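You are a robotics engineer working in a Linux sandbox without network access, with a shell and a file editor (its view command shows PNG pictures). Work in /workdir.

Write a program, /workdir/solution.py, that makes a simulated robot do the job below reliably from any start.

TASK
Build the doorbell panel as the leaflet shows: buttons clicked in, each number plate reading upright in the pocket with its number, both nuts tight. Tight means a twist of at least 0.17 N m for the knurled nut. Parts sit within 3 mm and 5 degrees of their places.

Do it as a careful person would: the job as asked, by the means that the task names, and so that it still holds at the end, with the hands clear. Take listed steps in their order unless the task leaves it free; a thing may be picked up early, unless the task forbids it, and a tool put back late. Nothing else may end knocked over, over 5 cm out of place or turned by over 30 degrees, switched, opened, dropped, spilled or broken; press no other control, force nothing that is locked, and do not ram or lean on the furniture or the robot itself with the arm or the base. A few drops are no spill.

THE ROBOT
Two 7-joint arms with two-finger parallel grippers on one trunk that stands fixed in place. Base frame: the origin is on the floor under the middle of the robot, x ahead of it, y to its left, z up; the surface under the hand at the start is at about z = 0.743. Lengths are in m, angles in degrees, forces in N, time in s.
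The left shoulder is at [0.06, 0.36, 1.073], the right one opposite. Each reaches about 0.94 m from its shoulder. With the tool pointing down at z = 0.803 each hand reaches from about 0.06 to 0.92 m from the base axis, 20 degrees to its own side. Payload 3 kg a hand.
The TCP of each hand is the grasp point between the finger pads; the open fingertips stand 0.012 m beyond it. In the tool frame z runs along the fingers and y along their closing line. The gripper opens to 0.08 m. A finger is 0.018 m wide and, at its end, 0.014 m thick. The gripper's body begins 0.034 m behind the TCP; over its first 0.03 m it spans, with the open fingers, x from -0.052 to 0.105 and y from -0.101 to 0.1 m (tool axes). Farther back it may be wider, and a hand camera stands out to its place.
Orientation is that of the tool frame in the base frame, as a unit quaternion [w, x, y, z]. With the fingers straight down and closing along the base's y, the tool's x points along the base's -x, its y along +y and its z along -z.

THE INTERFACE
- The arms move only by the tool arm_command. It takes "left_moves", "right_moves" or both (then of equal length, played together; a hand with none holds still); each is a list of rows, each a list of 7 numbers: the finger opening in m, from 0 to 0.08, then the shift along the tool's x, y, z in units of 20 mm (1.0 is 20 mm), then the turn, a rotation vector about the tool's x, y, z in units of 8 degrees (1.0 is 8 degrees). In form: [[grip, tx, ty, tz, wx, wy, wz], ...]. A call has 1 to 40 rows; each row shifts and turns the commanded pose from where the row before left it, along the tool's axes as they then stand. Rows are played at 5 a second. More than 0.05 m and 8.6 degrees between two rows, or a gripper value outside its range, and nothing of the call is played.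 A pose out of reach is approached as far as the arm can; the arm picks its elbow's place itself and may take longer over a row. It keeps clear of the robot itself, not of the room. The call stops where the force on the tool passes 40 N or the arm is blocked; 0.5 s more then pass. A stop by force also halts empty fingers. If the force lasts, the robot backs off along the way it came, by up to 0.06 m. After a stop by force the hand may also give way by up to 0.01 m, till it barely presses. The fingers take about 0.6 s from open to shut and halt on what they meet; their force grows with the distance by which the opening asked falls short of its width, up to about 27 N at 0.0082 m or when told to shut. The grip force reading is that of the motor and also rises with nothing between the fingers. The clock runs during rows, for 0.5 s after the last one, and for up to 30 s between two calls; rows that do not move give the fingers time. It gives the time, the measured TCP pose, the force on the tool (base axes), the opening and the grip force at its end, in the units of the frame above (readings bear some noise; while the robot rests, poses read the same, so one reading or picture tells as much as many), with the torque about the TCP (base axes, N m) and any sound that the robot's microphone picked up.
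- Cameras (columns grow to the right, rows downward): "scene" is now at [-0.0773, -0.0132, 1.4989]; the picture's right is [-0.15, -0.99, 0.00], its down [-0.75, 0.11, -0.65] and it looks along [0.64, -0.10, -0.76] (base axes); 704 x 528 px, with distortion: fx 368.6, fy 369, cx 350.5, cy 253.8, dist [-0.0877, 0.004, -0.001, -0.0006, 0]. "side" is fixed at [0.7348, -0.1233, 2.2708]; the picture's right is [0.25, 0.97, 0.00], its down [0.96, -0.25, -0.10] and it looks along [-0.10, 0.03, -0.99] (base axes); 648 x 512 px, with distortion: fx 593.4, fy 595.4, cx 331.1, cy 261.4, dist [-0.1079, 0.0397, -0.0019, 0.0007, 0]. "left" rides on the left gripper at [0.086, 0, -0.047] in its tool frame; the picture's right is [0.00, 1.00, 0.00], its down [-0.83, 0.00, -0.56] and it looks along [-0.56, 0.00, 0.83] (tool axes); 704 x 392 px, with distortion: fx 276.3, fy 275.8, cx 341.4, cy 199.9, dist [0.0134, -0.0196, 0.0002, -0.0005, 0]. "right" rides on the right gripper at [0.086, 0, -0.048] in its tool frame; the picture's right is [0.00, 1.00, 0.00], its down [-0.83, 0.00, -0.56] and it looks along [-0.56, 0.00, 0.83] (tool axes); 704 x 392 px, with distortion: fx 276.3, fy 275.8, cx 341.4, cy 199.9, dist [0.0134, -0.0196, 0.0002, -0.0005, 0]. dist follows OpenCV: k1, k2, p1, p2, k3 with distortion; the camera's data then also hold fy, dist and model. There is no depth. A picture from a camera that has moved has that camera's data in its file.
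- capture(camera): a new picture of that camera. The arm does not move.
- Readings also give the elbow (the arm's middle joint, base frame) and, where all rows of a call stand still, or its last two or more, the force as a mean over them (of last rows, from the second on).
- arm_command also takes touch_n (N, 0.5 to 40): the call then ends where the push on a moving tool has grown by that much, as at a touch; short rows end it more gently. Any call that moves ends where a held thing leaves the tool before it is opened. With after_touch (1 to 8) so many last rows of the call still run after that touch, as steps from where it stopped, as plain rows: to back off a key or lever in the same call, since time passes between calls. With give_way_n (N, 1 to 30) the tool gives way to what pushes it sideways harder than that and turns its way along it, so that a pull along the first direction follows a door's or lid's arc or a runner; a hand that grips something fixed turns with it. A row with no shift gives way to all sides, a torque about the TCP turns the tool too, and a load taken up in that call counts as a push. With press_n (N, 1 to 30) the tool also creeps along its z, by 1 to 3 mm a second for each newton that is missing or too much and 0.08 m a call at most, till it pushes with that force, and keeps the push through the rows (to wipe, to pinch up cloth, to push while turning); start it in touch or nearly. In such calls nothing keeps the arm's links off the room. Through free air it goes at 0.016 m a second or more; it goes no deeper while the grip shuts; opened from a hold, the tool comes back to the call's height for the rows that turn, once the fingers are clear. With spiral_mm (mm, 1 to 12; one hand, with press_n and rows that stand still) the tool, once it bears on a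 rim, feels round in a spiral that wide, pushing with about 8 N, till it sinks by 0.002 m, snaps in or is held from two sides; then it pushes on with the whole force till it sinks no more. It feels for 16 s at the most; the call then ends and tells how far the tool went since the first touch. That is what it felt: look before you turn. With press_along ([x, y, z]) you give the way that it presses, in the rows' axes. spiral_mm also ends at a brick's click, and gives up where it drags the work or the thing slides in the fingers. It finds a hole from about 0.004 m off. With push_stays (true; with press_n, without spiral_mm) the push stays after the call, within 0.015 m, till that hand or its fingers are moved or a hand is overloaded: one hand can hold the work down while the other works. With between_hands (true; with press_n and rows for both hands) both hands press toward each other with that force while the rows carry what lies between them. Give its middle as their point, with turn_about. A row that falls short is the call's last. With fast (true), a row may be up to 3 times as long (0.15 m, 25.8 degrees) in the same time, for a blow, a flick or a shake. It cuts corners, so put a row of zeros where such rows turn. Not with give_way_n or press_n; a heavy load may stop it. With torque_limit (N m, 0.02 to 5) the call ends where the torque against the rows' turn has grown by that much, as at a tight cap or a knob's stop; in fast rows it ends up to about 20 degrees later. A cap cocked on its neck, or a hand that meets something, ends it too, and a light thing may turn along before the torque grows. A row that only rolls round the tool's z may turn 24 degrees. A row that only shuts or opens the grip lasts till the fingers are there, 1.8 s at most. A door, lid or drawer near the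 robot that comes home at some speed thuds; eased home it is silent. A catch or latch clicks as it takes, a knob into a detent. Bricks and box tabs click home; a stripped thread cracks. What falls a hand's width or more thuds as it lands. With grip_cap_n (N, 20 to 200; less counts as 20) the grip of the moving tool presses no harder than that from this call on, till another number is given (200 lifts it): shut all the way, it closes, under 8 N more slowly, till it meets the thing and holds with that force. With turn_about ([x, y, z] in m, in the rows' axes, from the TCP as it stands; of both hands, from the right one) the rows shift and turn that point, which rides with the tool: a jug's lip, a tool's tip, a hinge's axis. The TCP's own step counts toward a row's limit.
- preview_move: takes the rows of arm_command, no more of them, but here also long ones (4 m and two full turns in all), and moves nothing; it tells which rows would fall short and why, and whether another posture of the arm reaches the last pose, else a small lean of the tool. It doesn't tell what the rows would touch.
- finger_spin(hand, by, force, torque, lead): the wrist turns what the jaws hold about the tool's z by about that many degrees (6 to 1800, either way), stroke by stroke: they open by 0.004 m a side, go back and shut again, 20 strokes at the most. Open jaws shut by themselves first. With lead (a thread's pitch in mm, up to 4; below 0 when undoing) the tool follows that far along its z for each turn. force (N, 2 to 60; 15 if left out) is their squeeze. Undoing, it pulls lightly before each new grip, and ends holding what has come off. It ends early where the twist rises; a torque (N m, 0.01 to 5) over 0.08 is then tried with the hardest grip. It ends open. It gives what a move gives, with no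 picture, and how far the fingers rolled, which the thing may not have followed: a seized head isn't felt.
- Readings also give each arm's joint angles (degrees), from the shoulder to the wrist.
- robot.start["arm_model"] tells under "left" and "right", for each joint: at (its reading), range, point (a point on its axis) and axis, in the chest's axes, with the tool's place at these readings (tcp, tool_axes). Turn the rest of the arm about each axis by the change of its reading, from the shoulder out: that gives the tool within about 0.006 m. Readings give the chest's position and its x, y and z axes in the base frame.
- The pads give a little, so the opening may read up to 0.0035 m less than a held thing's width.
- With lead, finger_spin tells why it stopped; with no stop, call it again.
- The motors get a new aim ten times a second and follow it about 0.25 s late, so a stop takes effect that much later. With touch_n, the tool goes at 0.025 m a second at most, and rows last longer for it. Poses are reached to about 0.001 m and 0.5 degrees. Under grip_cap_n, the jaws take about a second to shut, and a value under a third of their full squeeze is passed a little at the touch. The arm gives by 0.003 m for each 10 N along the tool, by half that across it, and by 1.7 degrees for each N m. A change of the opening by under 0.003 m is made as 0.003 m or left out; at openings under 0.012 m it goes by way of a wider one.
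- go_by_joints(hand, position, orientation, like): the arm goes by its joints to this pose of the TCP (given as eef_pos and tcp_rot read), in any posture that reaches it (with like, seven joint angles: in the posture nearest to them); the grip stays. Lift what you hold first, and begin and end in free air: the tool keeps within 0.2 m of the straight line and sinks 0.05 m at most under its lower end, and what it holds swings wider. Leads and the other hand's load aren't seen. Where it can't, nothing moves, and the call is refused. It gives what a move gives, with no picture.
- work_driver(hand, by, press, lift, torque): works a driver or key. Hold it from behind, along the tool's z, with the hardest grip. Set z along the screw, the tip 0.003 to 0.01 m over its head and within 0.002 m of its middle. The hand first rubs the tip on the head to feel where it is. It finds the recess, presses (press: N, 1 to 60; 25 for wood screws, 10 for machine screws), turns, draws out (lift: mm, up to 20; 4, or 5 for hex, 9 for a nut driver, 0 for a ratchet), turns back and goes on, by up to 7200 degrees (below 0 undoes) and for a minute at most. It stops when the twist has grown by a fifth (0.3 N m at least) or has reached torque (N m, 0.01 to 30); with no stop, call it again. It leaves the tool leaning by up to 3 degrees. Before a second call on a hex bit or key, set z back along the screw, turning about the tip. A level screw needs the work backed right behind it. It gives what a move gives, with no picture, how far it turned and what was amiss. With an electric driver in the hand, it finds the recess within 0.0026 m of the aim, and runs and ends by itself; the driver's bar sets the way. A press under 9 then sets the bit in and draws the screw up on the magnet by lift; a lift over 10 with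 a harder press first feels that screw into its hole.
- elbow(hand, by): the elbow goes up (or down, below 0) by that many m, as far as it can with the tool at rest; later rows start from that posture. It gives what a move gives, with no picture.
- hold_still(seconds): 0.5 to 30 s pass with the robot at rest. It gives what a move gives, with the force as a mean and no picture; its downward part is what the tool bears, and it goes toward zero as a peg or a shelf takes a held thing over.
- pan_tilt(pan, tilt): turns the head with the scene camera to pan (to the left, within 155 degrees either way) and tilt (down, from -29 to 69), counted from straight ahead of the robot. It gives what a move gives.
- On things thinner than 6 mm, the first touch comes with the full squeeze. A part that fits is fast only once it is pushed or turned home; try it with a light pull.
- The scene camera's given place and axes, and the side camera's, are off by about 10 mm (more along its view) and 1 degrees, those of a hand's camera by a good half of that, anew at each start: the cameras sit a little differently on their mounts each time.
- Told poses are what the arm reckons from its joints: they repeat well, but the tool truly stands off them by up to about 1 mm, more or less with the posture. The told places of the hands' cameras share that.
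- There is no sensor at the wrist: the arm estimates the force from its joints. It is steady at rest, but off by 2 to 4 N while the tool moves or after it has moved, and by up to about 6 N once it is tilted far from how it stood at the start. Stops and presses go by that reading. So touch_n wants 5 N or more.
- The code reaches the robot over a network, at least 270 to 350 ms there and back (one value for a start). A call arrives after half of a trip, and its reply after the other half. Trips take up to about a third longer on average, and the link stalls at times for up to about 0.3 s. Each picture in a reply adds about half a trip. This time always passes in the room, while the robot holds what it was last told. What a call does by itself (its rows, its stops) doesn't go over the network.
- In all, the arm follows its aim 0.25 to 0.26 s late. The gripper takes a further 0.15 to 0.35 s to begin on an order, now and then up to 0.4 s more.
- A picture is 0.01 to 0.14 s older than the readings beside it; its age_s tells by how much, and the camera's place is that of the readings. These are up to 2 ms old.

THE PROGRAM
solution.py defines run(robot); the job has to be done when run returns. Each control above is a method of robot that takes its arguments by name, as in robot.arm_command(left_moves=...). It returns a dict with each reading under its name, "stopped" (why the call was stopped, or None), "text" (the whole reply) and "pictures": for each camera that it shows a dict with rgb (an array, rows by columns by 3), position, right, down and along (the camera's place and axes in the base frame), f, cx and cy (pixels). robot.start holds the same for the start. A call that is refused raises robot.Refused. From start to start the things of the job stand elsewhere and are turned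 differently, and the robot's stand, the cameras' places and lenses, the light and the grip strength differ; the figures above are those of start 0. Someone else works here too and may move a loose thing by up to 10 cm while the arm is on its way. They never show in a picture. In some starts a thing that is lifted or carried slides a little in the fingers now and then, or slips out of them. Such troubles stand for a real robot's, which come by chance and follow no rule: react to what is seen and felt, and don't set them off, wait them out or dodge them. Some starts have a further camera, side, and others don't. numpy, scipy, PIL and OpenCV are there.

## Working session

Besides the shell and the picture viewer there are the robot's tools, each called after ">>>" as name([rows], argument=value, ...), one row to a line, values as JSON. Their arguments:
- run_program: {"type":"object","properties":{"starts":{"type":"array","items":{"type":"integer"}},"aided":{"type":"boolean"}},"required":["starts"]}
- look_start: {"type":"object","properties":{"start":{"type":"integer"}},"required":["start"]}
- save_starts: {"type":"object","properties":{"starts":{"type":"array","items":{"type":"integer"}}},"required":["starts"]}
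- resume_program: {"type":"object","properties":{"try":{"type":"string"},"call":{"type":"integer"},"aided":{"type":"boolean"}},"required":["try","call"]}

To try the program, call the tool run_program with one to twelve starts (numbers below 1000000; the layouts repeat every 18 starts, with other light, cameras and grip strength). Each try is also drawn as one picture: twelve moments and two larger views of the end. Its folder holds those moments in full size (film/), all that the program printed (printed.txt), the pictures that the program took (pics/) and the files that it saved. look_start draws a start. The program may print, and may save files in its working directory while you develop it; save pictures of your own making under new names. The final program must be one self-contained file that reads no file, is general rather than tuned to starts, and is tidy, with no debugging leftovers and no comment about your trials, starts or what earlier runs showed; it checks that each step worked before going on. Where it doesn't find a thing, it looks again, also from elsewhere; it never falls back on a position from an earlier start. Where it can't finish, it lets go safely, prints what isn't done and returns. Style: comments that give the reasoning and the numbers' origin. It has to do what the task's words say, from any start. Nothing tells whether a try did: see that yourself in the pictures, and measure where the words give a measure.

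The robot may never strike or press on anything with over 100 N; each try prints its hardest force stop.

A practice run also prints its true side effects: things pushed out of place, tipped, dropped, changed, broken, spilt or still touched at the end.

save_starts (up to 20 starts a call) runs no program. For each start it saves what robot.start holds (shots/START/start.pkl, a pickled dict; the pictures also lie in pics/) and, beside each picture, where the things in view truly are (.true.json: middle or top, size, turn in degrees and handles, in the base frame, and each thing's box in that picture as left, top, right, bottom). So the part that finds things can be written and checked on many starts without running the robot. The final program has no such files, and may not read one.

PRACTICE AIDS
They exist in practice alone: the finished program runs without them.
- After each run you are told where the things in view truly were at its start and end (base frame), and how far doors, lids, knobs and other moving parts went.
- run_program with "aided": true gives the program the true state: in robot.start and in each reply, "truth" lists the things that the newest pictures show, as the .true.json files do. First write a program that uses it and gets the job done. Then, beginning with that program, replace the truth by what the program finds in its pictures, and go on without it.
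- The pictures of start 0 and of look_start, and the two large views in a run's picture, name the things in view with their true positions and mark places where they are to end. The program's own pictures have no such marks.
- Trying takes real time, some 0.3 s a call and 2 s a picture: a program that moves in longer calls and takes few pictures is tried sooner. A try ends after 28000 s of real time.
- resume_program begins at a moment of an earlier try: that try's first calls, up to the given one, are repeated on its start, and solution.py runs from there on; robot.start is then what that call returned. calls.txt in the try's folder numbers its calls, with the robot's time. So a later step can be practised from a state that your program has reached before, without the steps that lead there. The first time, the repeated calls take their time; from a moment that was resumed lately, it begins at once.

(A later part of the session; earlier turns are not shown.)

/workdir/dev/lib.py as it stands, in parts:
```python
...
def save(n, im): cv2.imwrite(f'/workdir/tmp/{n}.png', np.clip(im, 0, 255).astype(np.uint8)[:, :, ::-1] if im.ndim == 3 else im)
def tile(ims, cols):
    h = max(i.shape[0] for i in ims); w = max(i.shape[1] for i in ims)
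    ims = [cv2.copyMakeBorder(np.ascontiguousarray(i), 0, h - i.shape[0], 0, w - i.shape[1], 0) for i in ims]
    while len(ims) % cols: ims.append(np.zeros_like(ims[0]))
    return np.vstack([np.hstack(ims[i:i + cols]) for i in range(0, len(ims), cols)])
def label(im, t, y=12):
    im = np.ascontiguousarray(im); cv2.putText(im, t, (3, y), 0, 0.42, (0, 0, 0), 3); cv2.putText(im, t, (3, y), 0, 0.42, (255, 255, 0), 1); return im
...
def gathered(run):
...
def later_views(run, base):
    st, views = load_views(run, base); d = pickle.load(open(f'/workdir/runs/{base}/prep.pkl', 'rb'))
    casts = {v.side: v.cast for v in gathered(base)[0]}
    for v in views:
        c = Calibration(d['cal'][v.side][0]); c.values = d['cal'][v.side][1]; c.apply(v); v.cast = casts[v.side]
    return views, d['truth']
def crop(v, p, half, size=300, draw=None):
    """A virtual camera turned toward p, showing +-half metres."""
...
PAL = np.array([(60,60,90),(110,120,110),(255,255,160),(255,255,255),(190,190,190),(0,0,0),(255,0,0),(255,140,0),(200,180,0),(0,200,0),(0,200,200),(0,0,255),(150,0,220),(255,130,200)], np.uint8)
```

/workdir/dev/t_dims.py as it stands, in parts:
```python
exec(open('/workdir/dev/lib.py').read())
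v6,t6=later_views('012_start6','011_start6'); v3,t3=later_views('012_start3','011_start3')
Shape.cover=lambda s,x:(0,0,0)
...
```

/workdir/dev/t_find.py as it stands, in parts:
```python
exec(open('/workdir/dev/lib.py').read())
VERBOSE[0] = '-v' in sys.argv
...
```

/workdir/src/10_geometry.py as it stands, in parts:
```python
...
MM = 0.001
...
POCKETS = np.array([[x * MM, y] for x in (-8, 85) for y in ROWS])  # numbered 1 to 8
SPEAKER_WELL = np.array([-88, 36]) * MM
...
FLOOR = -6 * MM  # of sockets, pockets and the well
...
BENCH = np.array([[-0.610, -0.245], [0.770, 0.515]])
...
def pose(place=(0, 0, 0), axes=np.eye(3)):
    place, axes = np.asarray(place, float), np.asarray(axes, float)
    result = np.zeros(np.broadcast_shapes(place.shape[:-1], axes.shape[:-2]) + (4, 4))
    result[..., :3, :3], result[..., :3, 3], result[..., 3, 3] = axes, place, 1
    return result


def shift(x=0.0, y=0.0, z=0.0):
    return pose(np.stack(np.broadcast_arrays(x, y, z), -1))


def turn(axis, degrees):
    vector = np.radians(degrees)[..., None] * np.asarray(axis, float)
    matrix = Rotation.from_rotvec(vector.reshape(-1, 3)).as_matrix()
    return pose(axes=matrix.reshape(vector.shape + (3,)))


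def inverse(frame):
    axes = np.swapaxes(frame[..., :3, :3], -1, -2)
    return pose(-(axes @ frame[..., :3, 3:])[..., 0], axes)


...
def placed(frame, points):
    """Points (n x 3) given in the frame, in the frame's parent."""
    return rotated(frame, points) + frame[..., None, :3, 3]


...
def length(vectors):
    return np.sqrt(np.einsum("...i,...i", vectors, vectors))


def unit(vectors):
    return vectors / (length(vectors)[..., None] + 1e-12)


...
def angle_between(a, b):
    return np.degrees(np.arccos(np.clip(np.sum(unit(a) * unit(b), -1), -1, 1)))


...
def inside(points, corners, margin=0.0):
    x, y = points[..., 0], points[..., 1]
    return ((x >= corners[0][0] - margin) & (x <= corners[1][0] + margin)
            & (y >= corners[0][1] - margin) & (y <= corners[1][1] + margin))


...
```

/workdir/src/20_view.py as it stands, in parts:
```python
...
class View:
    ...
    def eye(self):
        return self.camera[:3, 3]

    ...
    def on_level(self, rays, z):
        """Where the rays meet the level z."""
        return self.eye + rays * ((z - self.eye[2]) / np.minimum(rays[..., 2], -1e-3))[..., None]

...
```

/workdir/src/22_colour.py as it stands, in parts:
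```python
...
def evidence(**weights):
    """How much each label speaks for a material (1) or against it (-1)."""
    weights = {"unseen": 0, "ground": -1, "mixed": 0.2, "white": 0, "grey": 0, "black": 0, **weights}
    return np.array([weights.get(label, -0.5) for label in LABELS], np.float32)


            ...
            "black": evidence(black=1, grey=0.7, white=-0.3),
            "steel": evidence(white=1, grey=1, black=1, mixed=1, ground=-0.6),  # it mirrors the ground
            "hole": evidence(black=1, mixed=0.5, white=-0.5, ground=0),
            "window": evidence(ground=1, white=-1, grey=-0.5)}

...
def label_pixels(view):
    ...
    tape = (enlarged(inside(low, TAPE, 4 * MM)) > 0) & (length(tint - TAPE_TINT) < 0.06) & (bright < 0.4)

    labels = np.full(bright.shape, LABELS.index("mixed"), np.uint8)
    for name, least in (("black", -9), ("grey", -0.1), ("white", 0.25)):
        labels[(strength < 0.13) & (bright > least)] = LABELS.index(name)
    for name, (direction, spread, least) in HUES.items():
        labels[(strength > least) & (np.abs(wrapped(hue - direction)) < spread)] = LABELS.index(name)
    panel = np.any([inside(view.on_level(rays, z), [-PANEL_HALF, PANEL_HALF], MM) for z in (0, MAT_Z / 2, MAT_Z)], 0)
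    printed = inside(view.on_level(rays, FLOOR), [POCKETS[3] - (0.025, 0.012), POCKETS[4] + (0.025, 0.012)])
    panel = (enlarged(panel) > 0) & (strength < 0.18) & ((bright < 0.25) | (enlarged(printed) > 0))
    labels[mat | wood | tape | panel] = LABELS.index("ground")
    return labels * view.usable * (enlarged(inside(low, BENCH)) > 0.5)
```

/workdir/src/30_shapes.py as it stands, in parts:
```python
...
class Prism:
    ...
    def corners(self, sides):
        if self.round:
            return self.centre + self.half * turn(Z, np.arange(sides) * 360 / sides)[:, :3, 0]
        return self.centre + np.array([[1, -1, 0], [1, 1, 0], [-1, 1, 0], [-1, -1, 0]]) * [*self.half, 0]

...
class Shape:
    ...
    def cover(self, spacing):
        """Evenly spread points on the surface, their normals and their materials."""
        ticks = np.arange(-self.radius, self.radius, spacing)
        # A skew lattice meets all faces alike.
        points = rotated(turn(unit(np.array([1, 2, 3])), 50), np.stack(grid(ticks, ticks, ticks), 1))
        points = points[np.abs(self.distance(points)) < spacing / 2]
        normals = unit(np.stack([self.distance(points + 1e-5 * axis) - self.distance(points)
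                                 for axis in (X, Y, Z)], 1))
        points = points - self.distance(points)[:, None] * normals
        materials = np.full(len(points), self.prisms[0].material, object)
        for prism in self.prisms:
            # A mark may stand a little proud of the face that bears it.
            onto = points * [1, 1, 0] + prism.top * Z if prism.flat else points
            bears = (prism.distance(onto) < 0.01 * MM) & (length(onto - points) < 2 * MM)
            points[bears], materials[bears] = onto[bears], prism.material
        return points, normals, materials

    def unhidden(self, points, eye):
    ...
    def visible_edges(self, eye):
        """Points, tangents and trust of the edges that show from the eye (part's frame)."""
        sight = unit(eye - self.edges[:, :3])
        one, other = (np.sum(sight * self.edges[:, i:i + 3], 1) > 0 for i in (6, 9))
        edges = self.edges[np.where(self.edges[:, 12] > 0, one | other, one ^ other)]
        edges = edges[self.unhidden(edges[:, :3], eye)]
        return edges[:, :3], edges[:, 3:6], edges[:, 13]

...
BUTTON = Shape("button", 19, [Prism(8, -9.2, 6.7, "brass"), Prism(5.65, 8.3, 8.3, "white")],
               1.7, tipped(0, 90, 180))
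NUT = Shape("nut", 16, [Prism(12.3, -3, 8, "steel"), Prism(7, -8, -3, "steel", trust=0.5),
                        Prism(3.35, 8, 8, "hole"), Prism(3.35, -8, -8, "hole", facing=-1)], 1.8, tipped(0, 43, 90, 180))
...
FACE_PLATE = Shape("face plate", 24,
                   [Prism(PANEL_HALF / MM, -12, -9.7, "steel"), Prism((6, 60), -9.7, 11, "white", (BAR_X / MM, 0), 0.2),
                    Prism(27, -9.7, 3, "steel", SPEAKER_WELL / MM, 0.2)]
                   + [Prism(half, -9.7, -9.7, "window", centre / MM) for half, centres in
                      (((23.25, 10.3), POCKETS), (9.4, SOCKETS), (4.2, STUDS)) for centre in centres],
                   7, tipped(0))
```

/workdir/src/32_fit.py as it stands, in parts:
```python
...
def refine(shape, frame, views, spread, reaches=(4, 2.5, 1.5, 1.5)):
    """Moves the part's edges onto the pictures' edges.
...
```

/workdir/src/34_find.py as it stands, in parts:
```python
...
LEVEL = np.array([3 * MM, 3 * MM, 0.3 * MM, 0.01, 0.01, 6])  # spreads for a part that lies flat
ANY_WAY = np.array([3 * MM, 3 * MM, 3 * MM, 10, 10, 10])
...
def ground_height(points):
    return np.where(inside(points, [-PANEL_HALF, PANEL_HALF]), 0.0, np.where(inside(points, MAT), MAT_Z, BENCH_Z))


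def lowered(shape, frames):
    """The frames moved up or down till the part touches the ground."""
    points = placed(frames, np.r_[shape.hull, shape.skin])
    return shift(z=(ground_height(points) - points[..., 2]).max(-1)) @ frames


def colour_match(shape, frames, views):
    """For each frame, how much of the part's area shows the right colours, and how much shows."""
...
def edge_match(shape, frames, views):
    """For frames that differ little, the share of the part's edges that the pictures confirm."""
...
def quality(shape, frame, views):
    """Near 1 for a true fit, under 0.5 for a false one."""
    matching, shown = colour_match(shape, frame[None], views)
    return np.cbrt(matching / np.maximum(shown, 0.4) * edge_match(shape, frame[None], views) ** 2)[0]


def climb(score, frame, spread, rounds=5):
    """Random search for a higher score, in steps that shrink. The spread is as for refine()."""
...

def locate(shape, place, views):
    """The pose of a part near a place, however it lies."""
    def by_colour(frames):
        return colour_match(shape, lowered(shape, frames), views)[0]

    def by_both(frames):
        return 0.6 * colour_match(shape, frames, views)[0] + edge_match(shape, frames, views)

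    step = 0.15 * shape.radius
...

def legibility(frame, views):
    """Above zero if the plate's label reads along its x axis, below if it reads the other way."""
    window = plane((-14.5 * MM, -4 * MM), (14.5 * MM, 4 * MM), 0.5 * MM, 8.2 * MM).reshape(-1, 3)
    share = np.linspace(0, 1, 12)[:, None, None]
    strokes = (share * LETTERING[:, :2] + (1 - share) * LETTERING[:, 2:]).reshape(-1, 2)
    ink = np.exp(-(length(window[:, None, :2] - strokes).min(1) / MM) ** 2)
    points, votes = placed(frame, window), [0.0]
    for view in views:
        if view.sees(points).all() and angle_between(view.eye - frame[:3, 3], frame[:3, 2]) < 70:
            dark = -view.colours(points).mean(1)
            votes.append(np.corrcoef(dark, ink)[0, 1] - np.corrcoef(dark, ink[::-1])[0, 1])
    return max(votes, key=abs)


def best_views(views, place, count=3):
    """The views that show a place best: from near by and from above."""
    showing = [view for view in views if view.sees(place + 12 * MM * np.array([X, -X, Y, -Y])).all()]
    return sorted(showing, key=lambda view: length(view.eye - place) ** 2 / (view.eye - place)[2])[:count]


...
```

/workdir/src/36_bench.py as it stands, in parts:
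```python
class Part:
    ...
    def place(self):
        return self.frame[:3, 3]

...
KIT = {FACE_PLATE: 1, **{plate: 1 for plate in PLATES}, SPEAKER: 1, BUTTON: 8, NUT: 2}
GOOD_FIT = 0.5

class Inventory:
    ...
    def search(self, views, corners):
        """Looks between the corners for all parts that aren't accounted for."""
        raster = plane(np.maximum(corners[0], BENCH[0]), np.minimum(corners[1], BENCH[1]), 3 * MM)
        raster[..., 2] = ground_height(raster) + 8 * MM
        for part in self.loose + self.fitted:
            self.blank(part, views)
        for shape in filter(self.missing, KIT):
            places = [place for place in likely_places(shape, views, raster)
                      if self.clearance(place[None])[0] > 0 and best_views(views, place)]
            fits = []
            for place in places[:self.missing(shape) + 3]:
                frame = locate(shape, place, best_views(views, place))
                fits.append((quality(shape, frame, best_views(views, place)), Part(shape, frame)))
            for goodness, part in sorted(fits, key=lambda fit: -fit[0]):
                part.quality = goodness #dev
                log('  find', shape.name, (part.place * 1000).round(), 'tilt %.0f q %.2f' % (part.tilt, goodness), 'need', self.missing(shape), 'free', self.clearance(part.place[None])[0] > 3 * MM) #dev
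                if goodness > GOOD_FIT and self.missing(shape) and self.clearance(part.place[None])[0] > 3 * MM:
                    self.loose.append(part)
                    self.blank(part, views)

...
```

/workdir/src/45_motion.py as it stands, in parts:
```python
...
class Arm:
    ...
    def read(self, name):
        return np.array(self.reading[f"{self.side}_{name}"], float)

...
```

```bash
cd /workdir && awk '/011_start2 /,/011_start3 /' tmp/find.txt | grep button; awk '/011_start4 /,/011_start6 /' tmp/find.txt | grep nut;  awk '/011_start14 /,/011_start16 /' tmp/find.txt | grep nut; cat > /tmp/a.py <<'E'
exec(open('/workdir/dev/lib.py').read())
ims=[]
def show(sh,p,views,tag):
    f=locate(sh,p,views); print(tag,locate.fits,quality(sh,f,views), colour_match(sh,f[None],views), edge_match(sh,f[None],views))
    for v in views:
        ims.append(label(crop(v,p,sh.radius*1.7,190,[(placed(f,sh.visible_edges(placed(inverse(f),v.eye[None])[0])[0]),(0,255,255))]),tag))
        rgb=v.rgb; v.label_map; v.rgb=PAL[v.label_map]; ims.append(crop(v,p,sh.radius*1.7,190)); v.rgb=rgb
for run,sh,p in (('011_start3',BUTTON,(-.408,.131,-.03)),('011_start6',NUT,(.423,.089,-.028)),('011_start16',NUT,(.423,-.175,-.028)),('011_start16',BUTTON,(-.468,.127,-.03)),('011_start10',BUTTON,(-.262,.143,-.03))):
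    vs=[v for v in gathered(run)[0] if not v.calib]; p=np.array(p); show(sh,p,best_views(vs,p),run[4:])
vs=later_views('012_start6','011_start6')[0]; p=np.array((.423,.089,-.028)); show(NUT,p,best_views(vs,p,4),'close6')
save('a',tile(ims,8))
E
python3 /tmp/a.py
```

```text
011_start2 t 1.2 9.6 leaflet (array([0.042, 0.218]), -2) missing [] worst q [(0.63, 'button'), (0.7, 'button')]
  find button [-346.   65.  -21.] tilt 0 q 0.86 need 8 free True
  find button [-310.   72.  -21.] tilt 0 q 0.86 need 7 free True
  find button [-321.    4.  -21.] tilt 0 q 0.84 need 6 free True
  find button [-316.  107.  -21.] tilt 0 q 0.82 need 5 free True
  find button [-238.  115.  -21.] tilt 0 q 0.79 need 4 free True
  find button [-468.   13.  -31.] tilt 90 q 0.75 need 3 free True
  find button [-530.   23.  -30.] tilt 0 q 0.71 need 2 free True
  find button [-408.  129.  -25.] tilt 21 q 0.45 need 1 free True
011_start3 t 1.3 9.7 leaflet (array([-0.068,  0.201]), 7) missing [('button', 1)] worst q [(0.57, 'nut'), (0.71, 'button')]
  find nut [ 394. -163.  -22.] tilt 0 q 0.83 need 2 free True
  find nut [428.  89. -31.] tilt 0 q 0.40 need 1 free True
  find nut [ 421. -247.  -27.] tilt 109 q 0.29 need 1 free True
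  find nut [-106.   24.   11.] tilt 43 q 0.28 need 1 free True
  find nut [-193. -219.  -16.] tilt 106 q -0.34 need 1 free True
011_start6 t 1.3 11.5 leaflet (array([0.061, 0.183]), -1) missing [('nut', 1)] worst q [(0.71, 'button'), (0.77, 'button')]
011_start14 t 1.2 10.2 leaflet (array([-0.005,  0.201]), 3) missing [] worst q [(0.7, 'nut'), (0.74, 'button')]
  find nut [ 322. -194.  -22.] tilt 0 q 0.81 need 2 free True
  find nut [-103.   32.   11.] tilt 43 q 0.35 need 1 free True
  find nut [ 412. -171.  -20.] tilt 55 q 0.34 need 1 free True
  find nut [-540. -245.  -27.] tilt 90 q 0.24 need 1 free True
  find nut [360. 344. -31.] tilt 0 q 0.12 need 1 free True
011_start16 t 1.2 9.3 leaflet (array([-0.047,  0.219]), -10) missing [('nut', 1)] worst q [(0.6, 'button'), (0.7, 'button')]
start3 [(0.95, 0), (0.49, 90), (0.54, 90), (0.69, 180), (0.93, 6), (0.91, 5), (0.91, 1)] 0.5765768380820953 (array([0.439]), array([1.076])) [0.685]
start6 [(0.7, 0), (0.63, 43), (0.62, 43), (0.62, 90), (0.54, 90), (0.64, 180), (0.66, 14), (0.63, 12), (0.64, 5)] 0.4288980611724842 (array([0.452]), array([1.034])) [0.425]
start16 [(0.44, 0), (0.37, 43), (0.36, 43), (0.32, 90), (0.38, 90), (0.43, 180), (0.43, 8), (0.37, 35), (0.44, 11)] 0.2904640389256405 (array([0.195]), array([1.039])) [0.361]
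start16 [(0.74, 0), (0.93, 90), (0.86, 90), (0.99, 180), (1.1, 90), (0.89, 69), (0.94, 164)] 0.7712862986327905 (array([0.784]), array([0.971])) [0.754]
start10 [(0.74, 0), (1.01, 90), (0.91, 90), (1.04, 180), (0.94, 89), (0.92, 89), (0.96, 88)] 0.6690711770731524 (array([0.627]), array([0.912])) [0.66]
close6 [(0.5, 0), (0.43, 43), (0.56, 43), (0.86, 90), (0.66, 90), (0.4, 180), (0.51, 16), (0.47, 21), (0.81, 91)] 0.5389351320267304 (array([0.281]), array([0.851])) [0.688]
```

View /workdir/tmp/a.png

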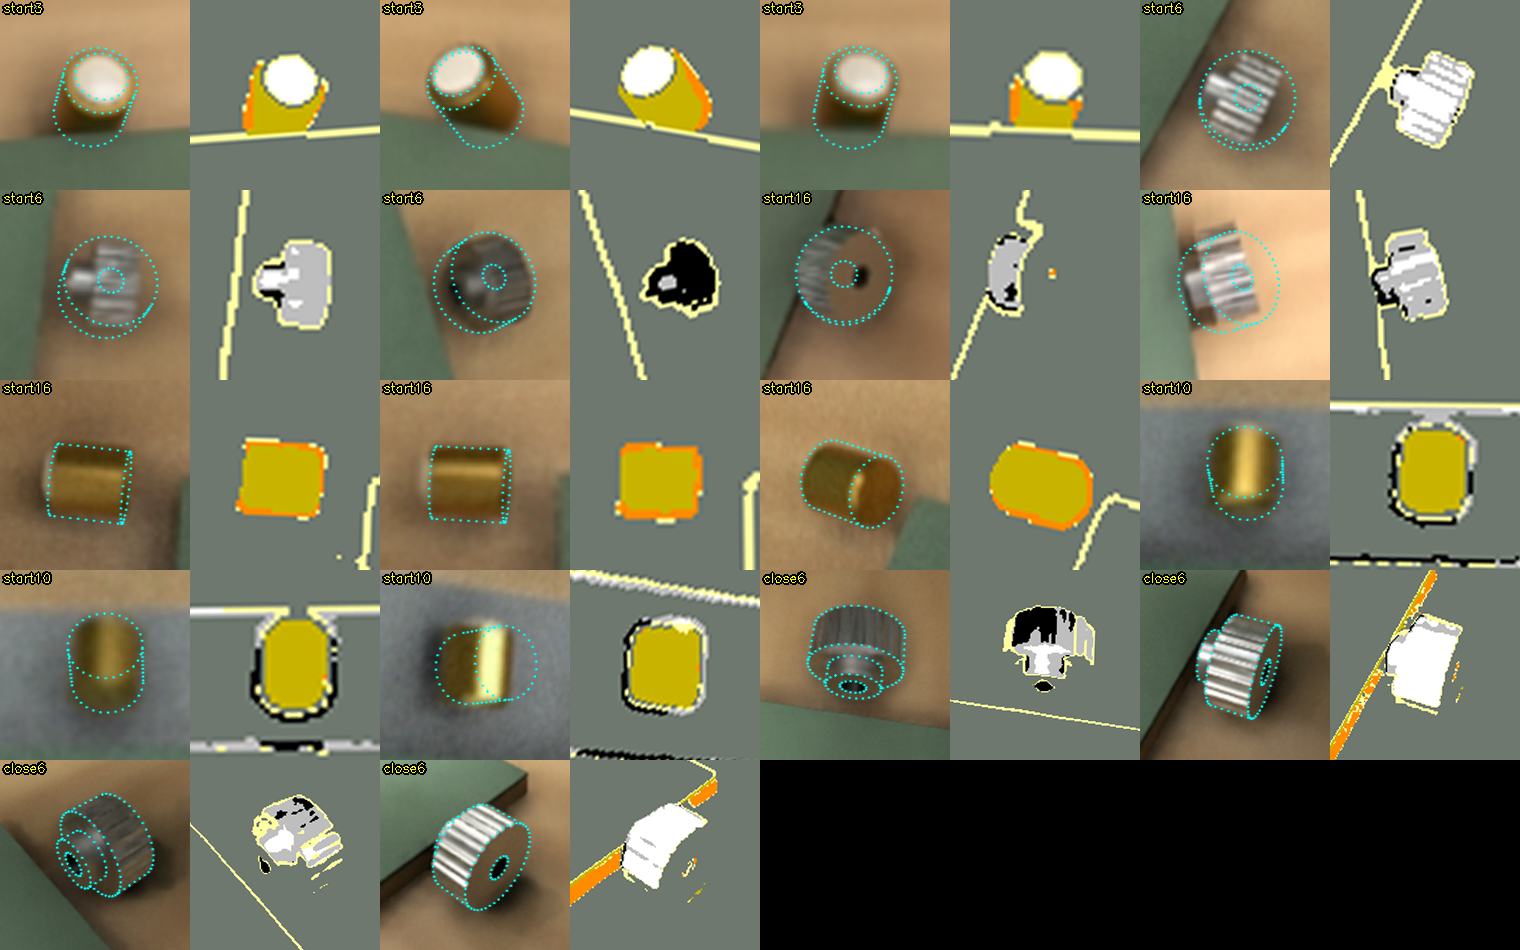

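```bash
cd /workdir && head -14 runs/016_start4/trace.txt | cut -c1-260; cat > /tmp/a.py <<'E'
exec(open('/workdir/dev/lib.py').read())
ims=[label(cv2.imread(f'/workdir/runs/016_start4/pics/{n}.png')[::-1,::-1,::-1],n) for n in ('138_left','140_left','145_left','147_left')]
save('a',tile(ims,2))
E
python3 /tmp/a.py
```

```text
[1 179s]     arm_command {'left_moves': 11} [0.6867, 0.4479, 0.8068] F [-2.0, -1.4, 0.0] gap 0.0801 0.1 q [-8, 38, -3, 105, 25, 42, 63] | 
[3 181s]     arm_command {'left_moves': 6} [0.6875, 0.4317, 0.8286] F [0.9, -1.8, -0.1] gap 0.0801 0.1 q [5, 34, -12, 108, 11, 38, 79] | 
[4 181s] FIT button [-0.42 -0.2  -0.21 -0.    0.    0.  ]
[5 184s]     arm_command {'left_moves': 4} [0.6887, 0.3963, 0.8028] F [1.5, 0.3, -1.0] gap 0.0302 0.2 q [7, 37, -11, 108, 11, 36, 82] | 
[6 185s]     arm_command {'left_moves': 4} [0.6921, 0.3971, 0.785] F [-0.3, 0.8, 14.1] gap 0.0297 0.0 q [7, 40, -10, 107, 12, 34, 82] | 
[6 185s] err [-0.54  3.35  7.9  -0.17 -0.06 -0.16]
[7 187s]     arm_command {'left_moves': 1} [0.6917, 0.397, 0.7817] F [2.3, -1.0, 9.9] gap 0.0146 23.5 q [7, 40, -10, 107, 12, 34, 82] | 
[7 187s] moved by closing [ 0.08 -0.41 -3.3   0.32 -0.01  0.16]
[9 189s]     arm_command {'left_moves': 4} [0.6892, 0.3964, 0.8075] F [1.3, -0.4, 0.9] gap 0.0146 23.6 q [8, 37, -11, 108, 11, 36, 82] | 
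[10 189s] INHAND [-0.98 -0.75 -0.33  3.38  0.56 -0.  ]
[11 194s]     arm_command {'left_moves': 17} [0.6075, 0.069, 0.8575] F [-1.0, 0.6, -0.7] gap 0.0146 23.5 q [40, 30, -13, 112, 10, 40, 114] | 
[12 196s]     arm_command {'left_moves': 6} [0.607, 0.0699, 0.8162] F [-0.3, -1.5, -0.3] gap 0.0146 24.1 q [43, 35, -15, 111, 15, 36, 111] | 
[12 196s] err [-0.81  0.02 -1.62 -0.    0.    0.  ]
[13 196s] INHAND [ 3.15 -0.56 -0.71 -2.22  6.42  0.  ]
```

View /workdir/tmp/a.png

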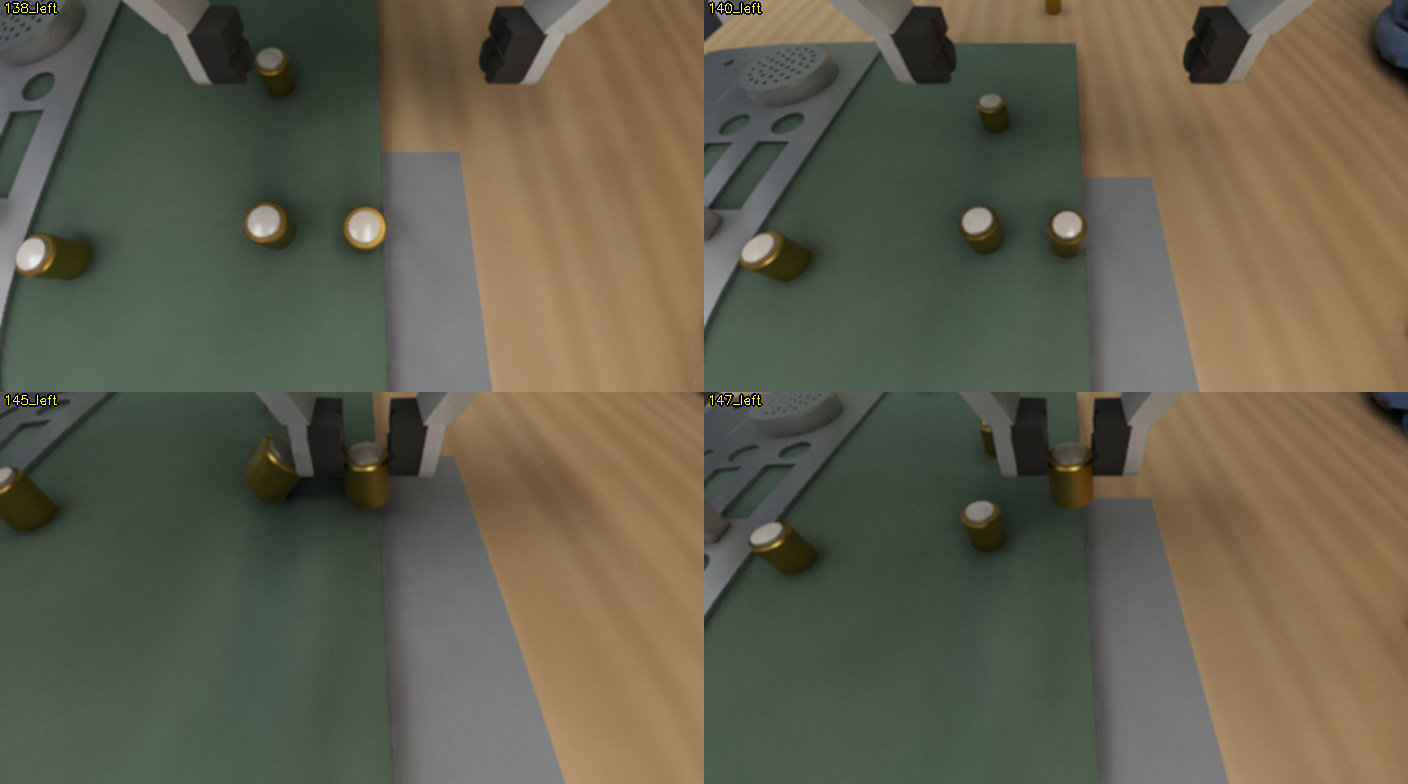

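```bash
cd /workdir && python3 - <<'E'
s=open('src/34_find.py').read()
a=s.index("def locate("); b=s.index("def legibility(")
s=s[:a]+'''def likeness(shape, frames, views):
    return 0.6 * colour_match(shape, frames, views)[0] + edge_match(shape, frames, views)


def locate(shape, place, views, headings=2):
    """The pose of a part near a place, however it lies. More headings make a surer search."""
    def by_colour(frames):
        return colour_match(shape, lowered(shape, frames), views)[0]

    def by_both(frames):
        return likeness(shape, frames, views)

    step = 0.15 * shape.radius
    grounds = set(ground_height(placed(pose(place), 0.8 * shape.radius * turn(Z, np.arange(0, 360, 45))[:, :3, 0])))
    fits = []
    for rest, ground in itertools.product(shape.rests, grounds):
        height = ground - placed(rest, shape.hull)[:, 2].min()
        frames = shift(*place[:2], height) @ turn(Z, np.arange(0, 360, 15)) @ rest
        # Colours hardly tell one end from the other, but one heading does for a part on its axis.
        count = 1 if abs(rest[2, 2]) > 0.99 and shape is not FACE_PLATE else headings
        first = np.argmax(colour_match(shape, frames, views)[0])
        for frame in frames[first - np.arange(0, 24, 24 // count)]:
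            frame = climb(lambda each: colour_match(shape, each, views)[0], frame, [step, step, 0, 0, 0, 6])
            fits.append((by_both(frame[None])[0], frame))
    fits = [frame for _, frame in sorted(fits, key=lambda fit: -fit[0])[:headings + 1]]
    for index, frame in enumerate(fits):
        for size in (0.4, 0.1) if shape is FACE_PLATE else (0.4,):
            frame = climb(by_both, frame, size * np.array([step, step, 0, 0, 0, 4 + 2 * shape.wobble]), 4)
        frame = refine(shape, frame, views, LEVEL, (3, 1.5))
        fits[index] = by_both(frame[None])[0], frame
    # It may also lean on something, mostly the mat's edge; but that has to fit clearly better.
    doubt = 0.04 if len(grounds) > 1 else 0.12
    upright = min(fits, key=lambda fit: angle_between(fit[1][:3, 2], Z) - fit[0])[1]
    for frame in [upright] * headings * (len(grounds) > 1) + [max(fits, key=lambda fit: fit[0])[1]]:
        spread = np.r_[step / 2, step / 2, 0.5 * MM, 1.5 * shape.wobble, 1.5 * shape.wobble, shape.wobble]
        frame = climb(by_both, lowered(shape, climb(by_colour, frame, spread)), spread / 2)
        frame = refine(shape, frame, views, ANY_WAY, (3, 2, 1.5))
        fits.append((by_both(frame[None])[0] - doubt, frame))
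    locate.fits = [(round(float(s), 2), round(angle_between(f[:3, 2], Z))) for s, f in fits] #dev
    return max(fits, key=lambda fit: fit[0])[1]


'''+s[b:]
open('src/34_find.py','w').write(s)
s=open('src/22_colour.py').read()
s=s.replace('''            "steel": evidence(white=1, grey=1, black=1, mixed=1, ground=-0.6),  # it mirrors the ground
''','''            "steel": evidence(white=1, grey=1, black=1, mixed=1, ground=-0.6),
            "mirror": evidence(white=1, grey=1, black=1, mixed=1, ground=-0.1),
''')
open('src/22_colour.py','w').write(s)
s=open('src/30_shapes.py').read()
s=s.replace('''        return points, normals, materials
''','''        if self.name == "nut":  # its flat faces are polished
            materials[(materials == "steel") & (np.abs(normals[:, 2]) > 0.7)] = "mirror"
        return points, normals, materials
''')
open('src/30_shapes.py','w').write(s)
E
python3 dev/t_find.py -v > tmp/find.txt; grep -v "find\|^leaflet" tmp/find.txt; echo; grep "need 0 free True" tmp/find.txt | awk '{for(i=1;i<=NF;i++) if($i=="q") print $(i+1), $0}' | sort -r | head -6; grep "nut.*need [12] free True" tmp/find.txt | grep -v "tilt 0 q 0.[78]"
```

```text
010_start0 t 1.4 7.8 leaflet (array([-0.009,  0.22 ]), 8) missing [] worst q [(0.51, 'plate 8'), (0.73, 'button')]
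     plate 4 [0.1 0.4 1. ] tilt 180/180 dyaw 0 leg 0.00
     plate 8 [-2.8 -2.1  5.8] tilt 180/28 dyaw 0 leg 0.00
011_start1 t 1.3 9.8 leaflet (array([-0.065,  0.24 ]), -10) missing [] worst q [(0.59, 'nut'), (0.75, 'button')]
011_start2 t 1.4 9.2 leaflet (array([0.051, 0.218]), -2) missing [] worst q [(0.65, 'button'), (0.71, 'button')]
011_start3 t 1.5 9.5 leaflet (array([-0.06 ,  0.203]), 8) missing [('nut', 1)] worst q [(0.62, 'button'), (0.71, 'button')]
     plate 1 [ 1.2 -0.7  0.3] tilt 100/101 dyaw 180 leg 0.00
011_start4 t 1.4 9.0 leaflet (array([-0.025,  0.241]), -5) missing [] worst q [(0.59, 'plate 6'), (0.66, 'button')]
     plate 6 [ 1.7 -1.4 -1. ] tilt 180/0 dyaw -1 leg 0.00
011_start6 t 1.3 9.5 leaflet (array([0.054, 0.186]), -1) missing [('nut', 1)] worst q [(0.71, 'button'), (0.77, 'button')]
011_start7 t 1.4 8.4 leaflet (array([0.105, 0.218]), -2) missing [] worst q [(0.74, 'plate 8'), (0.76, 'button')]
     button [ 0.6 -1.   2.2] tilt 0/0 dyaw 0 leg 0.00
011_start8 t 1.3 8.5 leaflet (array([0.113, 0.227]), 16) missing [] worst q [(0.71, 'plate 4'), (0.74, 'plate 8')]
011_start9 t 1.2 7.8 leaflet (array([-0.029,  0.239]), -8) missing [] worst q [(0.7, 'nut'), (0.71, 'button')]
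011_start10 t 1.2 7.7 leaflet (array([0.103, 0.207]), 6) missing [] worst q [(0.65, 'button'), (0.65, 'button')]
     button [ 0.9 -0.6 -0.7] tilt 180/90 dyaw 0 leg 0.00
011_start11 t 1.2 8.2 leaflet (array([0.125, 0.214]), 17) missing [] worst q [(0.62, 'button'), (0.71, 'button')]
011_start14 t 1.2 7.8 leaflet (array([0.011, 0.202]), 2) missing [] worst q [(0.74, 'button'), (0.74, 'nut')]
011_start16 t 1.2 7.8 leaflet (array([-0.042,  0.218]), -10) missing [] worst q [(0.51, 'nut'), (0.63, 'button')]
     button [-0.2 -0.6  0.6] tilt 5/0 dyaw 0 leg 0.00
     button [ 0.9 -0.9 -2.5] tilt 180/90 dyaw 0 leg 0.00
009_start13 t 1.3 8.5 leaflet (array([-0.121,  0.184]), -6) missing [] worst q [(0.61, 'plate 1'), (0.71, 'button')]
     plate 1 [-2.9 -1.3 -4.2] tilt 180/30 dyaw 0 leg 0.00

0.52   find nut [ 302. -245.  -26.] tilt 109 q 0.52 need 0 free True
0.49   find nut [ 448. -246.  -27.] tilt 109 q 0.49 need 0 free True
0.43   find nut [-102.   29.   11.] tilt 43 q 0.43 need 0 free True
0.41   find nut [-101.   29.   11.] tilt 43 q 0.41 need 0 free True
0.38   find nut [-102.   28.   11.] tilt 43 q 0.38 need 0 free True
0.36   find nut [-101.   26.   11.] tilt 43 q 0.36 need 0 free True
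  find nut [421.  26. -31.] tilt 0 q 0.59 need 1 free True
  find nut [ 421. -172.  -31.] tilt 0 q 0.47 need 1 free True
  find nut [-100.   23.   11.] tilt 43 q 0.21 need 1 free True
  find nut [-184. -218.  -20.] tilt 24 q 0.05 need 1 free True
  find nut [-200. -220.  -28.] tilt 43 q -0.03 need 1 free True
  find nut [423.  89. -28.] tilt 43 q 0.44 need 1 free True
  find nut [-102.   29.    8.] tilt 0 q 0.30 need 1 free True
  find nut [189. 114. -23.] tilt 4 q 0.82 need 2 free True
  find nut [ 425. -146.  -27.] tilt 90 q 0.74 need 1 free True
  find nut [ 418. -173.  -28.] tilt 56 q 0.51 need 1 free True
```

```bash
cd /workdir && python3 - <<'E'
s=open('src/34_find.py').read()
a=s.index("def locate("); b=s.index("def legibility(")
s=s[:a]+'''def ways_to_lie(shape, place):
    """For each way of lying near a place: poses (headings x offsets), and whether they are level."""
    ring = turn(Z, np.arange(0, 360, 45))[:, :3, 0]
    spots = place * [1, 1, 0] + 0.25 * shape.radius * np.r_[[0 * X], ring]
    grounds = ground_height(place + 0.8 * shape.radius * ring)
    for rest in shape.rests:
        yaws = [0] if shape.round and abs(rest[2, 2]) > 0.99 else np.arange(0, 360, 15)
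        turned = turn(Z, yaws)[:, None] @ rest
        for ground in set(grounds):
            yield pose(spots + (ground - placed(rest, shape.hull)[:, 2].min()) * Z) @ turned, True
        if np.ptp(grounds) and rest[2, 2] > 0.99 and shape is not FACE_PLATE:  # it may lean on the step
            downhill = unit(-(grounds - grounds.mean()) @ ring)
            for lean in (15, 30, 55):
                yield lowered(shape, pose(spots) @ turn(np.cross(Z, downhill), lean) @ turned), False


def locate(shape, place, views, effort=2):
    """The pose of a part near a place, however it lies. More effort follows up more guesses."""
    def by_colour(frames):
        return colour_match(shape, frames, views)[0]

    def by_both(frames):
        return likeness(shape, frames, views)

    def spread(level):
        step, lean = 0.1 * shape.radius, 0 if level else shape.wobble
        return np.array([step, step, lean * 0.15 * MM, lean, lean, 4 + shape.wobble])

    def finish(frame, level):
        for size in (0.5, 0.12) if shape is FACE_PLATE else (0.5,):
            frame = climb(by_both, frame, size * spread(level), 4)
        frame = refine(shape, frame, views, LEVEL if level else ANY_WAY, (3, 2, 1.5))
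        # A free fit always scores a little higher, so it has to be clearly better.
        return by_both(frame[None])[0] - (0 if level else 0.06), frame

    guesses = []
    for frames, level in ways_to_lie(shape, place):
        # Colours hardly tell one end from the other, so each range of headings gets a guess.
        for sector in np.array_split(frames, min(len(frames), effort)):
            sector = sector.reshape(-1, 4, 4)
            frame = climb(by_colour, sector[np.argmax(by_colour(sector))], spread(level), 3)
            guesses.append((by_both(frame[None])[0], frame, level))
    fits = [finish(frame, level) for _, frame, level in sorted(guesses, key=lambda guess: -guess[0])[:effort + 1]]
    best = max(fits, key=lambda fit: fit[0])
    leaning = finish(best[1], False)  # on another part
    locate.fits = [(round(float(s), 2), round(angle_between(f[:3, 2], Z))) for s, f in fits + [leaning]] #dev
    return leaning[1] if leaning[0] > best[0] + 0.03 else best[1]


'''+s[b:]
open('src/34_find.py','w').write(s)
s=open('src/36_bench.py').read()
s=s.replace("np.maximum(corners[0], BENCH[0])","np.maximum(corners[0], BENCH[0] + 8 * MM)")
s=s.replace('''                fits.append((quality(shape, frame, best_views(views, place)), Part(shape, frame)))
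''','''                fits.append((quality(shape, frame, best_views(views, place)), Part(shape, frame)))
                if sum(goodness > SURE_FIT for goodness, _ in fits) == KIT[shape]:
                    break
''').replace("GOOD_FIT = 0.5","GOOD_FIT, SURE_FIT = 0.42, 0.7")
open('src/36_bench.py','w').write(s)
s=open('src/22_colour.py').read()
s=s.replace("inside(low, BENCH))","inside(low, BENCH, -6 * MM))")
s=s.replace("[POCKETS[3] - (0.025, 0.012), POCKETS[4] + (0.025, 0.012)])","[POCKETS[3] - (0.025, 0.012), POCKETS[4] + (0.025, 0.012)])\n    printed |= length(view.on_level(rays, FLOOR)[..., :2] - SPEAKER_WELL) < 0.025")
open('src/22_colour.py','w').write(s)
E
python3 dev/t_find.py -v > tmp/find.txt; grep -v "find\|^leaflet" tmp/find.txt; echo; grep "need 0 free True" tmp/find.txt | awk '{for(i=1;i<=NF;i++) if($i=="q") print $(i+1), $0}' | sort -r | head -6; grep "nut.*need [12] free True" tmp/find.txt | grep -v "tilt 0 q 0.[78]"
```

```text
010_start0 t 1.3 6.2 leaflet (array([-0.009,  0.22 ]), 8) missing [] worst q [(0.66, 'plate 8'), (0.73, 'button')]
     plate 4 [0.1 0.4 1. ] tilt 180/180 dyaw -180 leg 0.00
011_start1 t 1.3 6.2 leaflet (array([-0.066,  0.239]), -10) missing [] worst q [(0.59, 'nut'), (0.75, 'button')]
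011_start2 t 1.3 5.6 leaflet (array([0.053, 0.218]), -2) missing [] worst q [(0.66, 'button'), (0.73, 'button')]
011_start3 t 1.2 6.0 leaflet (array([-0.068,  0.202]), 7) missing [] worst q [(0.58, 'nut'), (0.6, 'button')]
     plate 1 [ 1.2 -0.7  0.3] tilt 100/101 dyaw 180 leg 0.00
011_start4 t 1.3 5.8 leaflet (array([-0.038,  0.241]), -6) missing [] worst q [(0.67, 'button'), (0.74, 'button')]
011_start6 t 1.2 6.7 leaflet (array([0.07 , 0.186]), 0) missing [] worst q [(0.44, 'nut'), (0.71, 'button')]
011_start7 t 1.2 5.8 leaflet (array([0.099, 0.219]), -1) missing [] worst q [(0.73, 'nut'), (0.73, 'plate 8')]
     button [ 0.6 -1.1  2.3] tilt 0/0 dyaw 0 leg 0.00
     button [-0.7 -0.1  2.5] tilt 0/0 dyaw 0 leg 0.00
011_start8 t 1.2 5.5 leaflet (array([0.112, 0.226]), 16) missing [] worst q [(0.72, 'plate 4'), (0.73, 'plate 8')]
011_start9 t 1.2 5.8 leaflet (array([-0.021,  0.237]), -7) missing [] worst q [(0.64, 'nut'), (0.72, 'button')]
011_start10 t 1.3 5.1 leaflet (array([0.104, 0.208]), 6) missing [] worst q [(0.65, 'button'), (0.67, 'button')]
     button [ 0.9 -0.6 -0.7] tilt 180/90 dyaw 0 leg 0.00
011_start11 t 1.3 6.0 leaflet (array([0.116, 0.212]), 16) missing [] worst q [(0.62, 'button'), (0.68, 'button')]
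011_start14 t 1.4 5.8 leaflet (array([0.011, 0.203]), 2) missing [] worst q [(0.74, 'button'), (0.74, 'nut')]
011_start16 t 1.2 6.4 leaflet (array([-0.039,  0.218]), -10) missing [('nut', 1)] worst q [(0.69, 'button'), (0.73, 'button')]
     plate 1 [-1.3  0.4  2.7] tilt 20/19 dyaw 0 leg 0.61
     button [-0.1 -0.6  0.8] tilt 6/0 dyaw 0 leg 0.00
009_start13 t 1.3 6.7 leaflet (array([-0.124,  0.183]), -6) missing [] worst q [(0.71, 'button'), (0.72, 'plate 4')]
     plate 1 [-0.6  0.5 -0.4] tilt 39/30 dyaw 0 leg 0.62

-0.45   find button [ 58. -22.   8.] tilt 90 q -0.45 need 0 free True
-0.38   find nut [-200. -222.  -25.] tilt 106 q -0.38 need 0 free True
-0.36   find plate 3 [-313.  146.  -16.] tilt 100 q -0.36 need 0 free True
-0.25   find plate 3 [-195.  137.  -15.] tilt 66 q -0.25 need 0 free True
-0.16   find nut [  46. -226.  -22.] tilt 36 q -0.16 need 0 free True
-0.04   find nut [-280. -214.  -22.] tilt 0 q -0.04 need 0 free True
  find nut [207. -13. -22.] tilt 0 q 0.90 need 2 free True
  find nut [421.  26. -31.] tilt 0 q 0.59 need 1 free True
  find nut [ 419. -172.  -28.] tilt 47 q 0.58 need 1 free True
  find nut [423.  89. -28.] tilt 43 q 0.44 need 1 free True
  find nut [386. 122. -20.] tilt 20 q 0.64 need 1 free True
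  find nut [ 425. -146.  -27.] tilt 90 q 0.74 need 1 free True
  find nut [ 418. -172.  -27.] tilt 90 q 0.37 need 1 free True
  find nut [359. 345. -28.] tilt 43 q 0.12 need 1 free True
```

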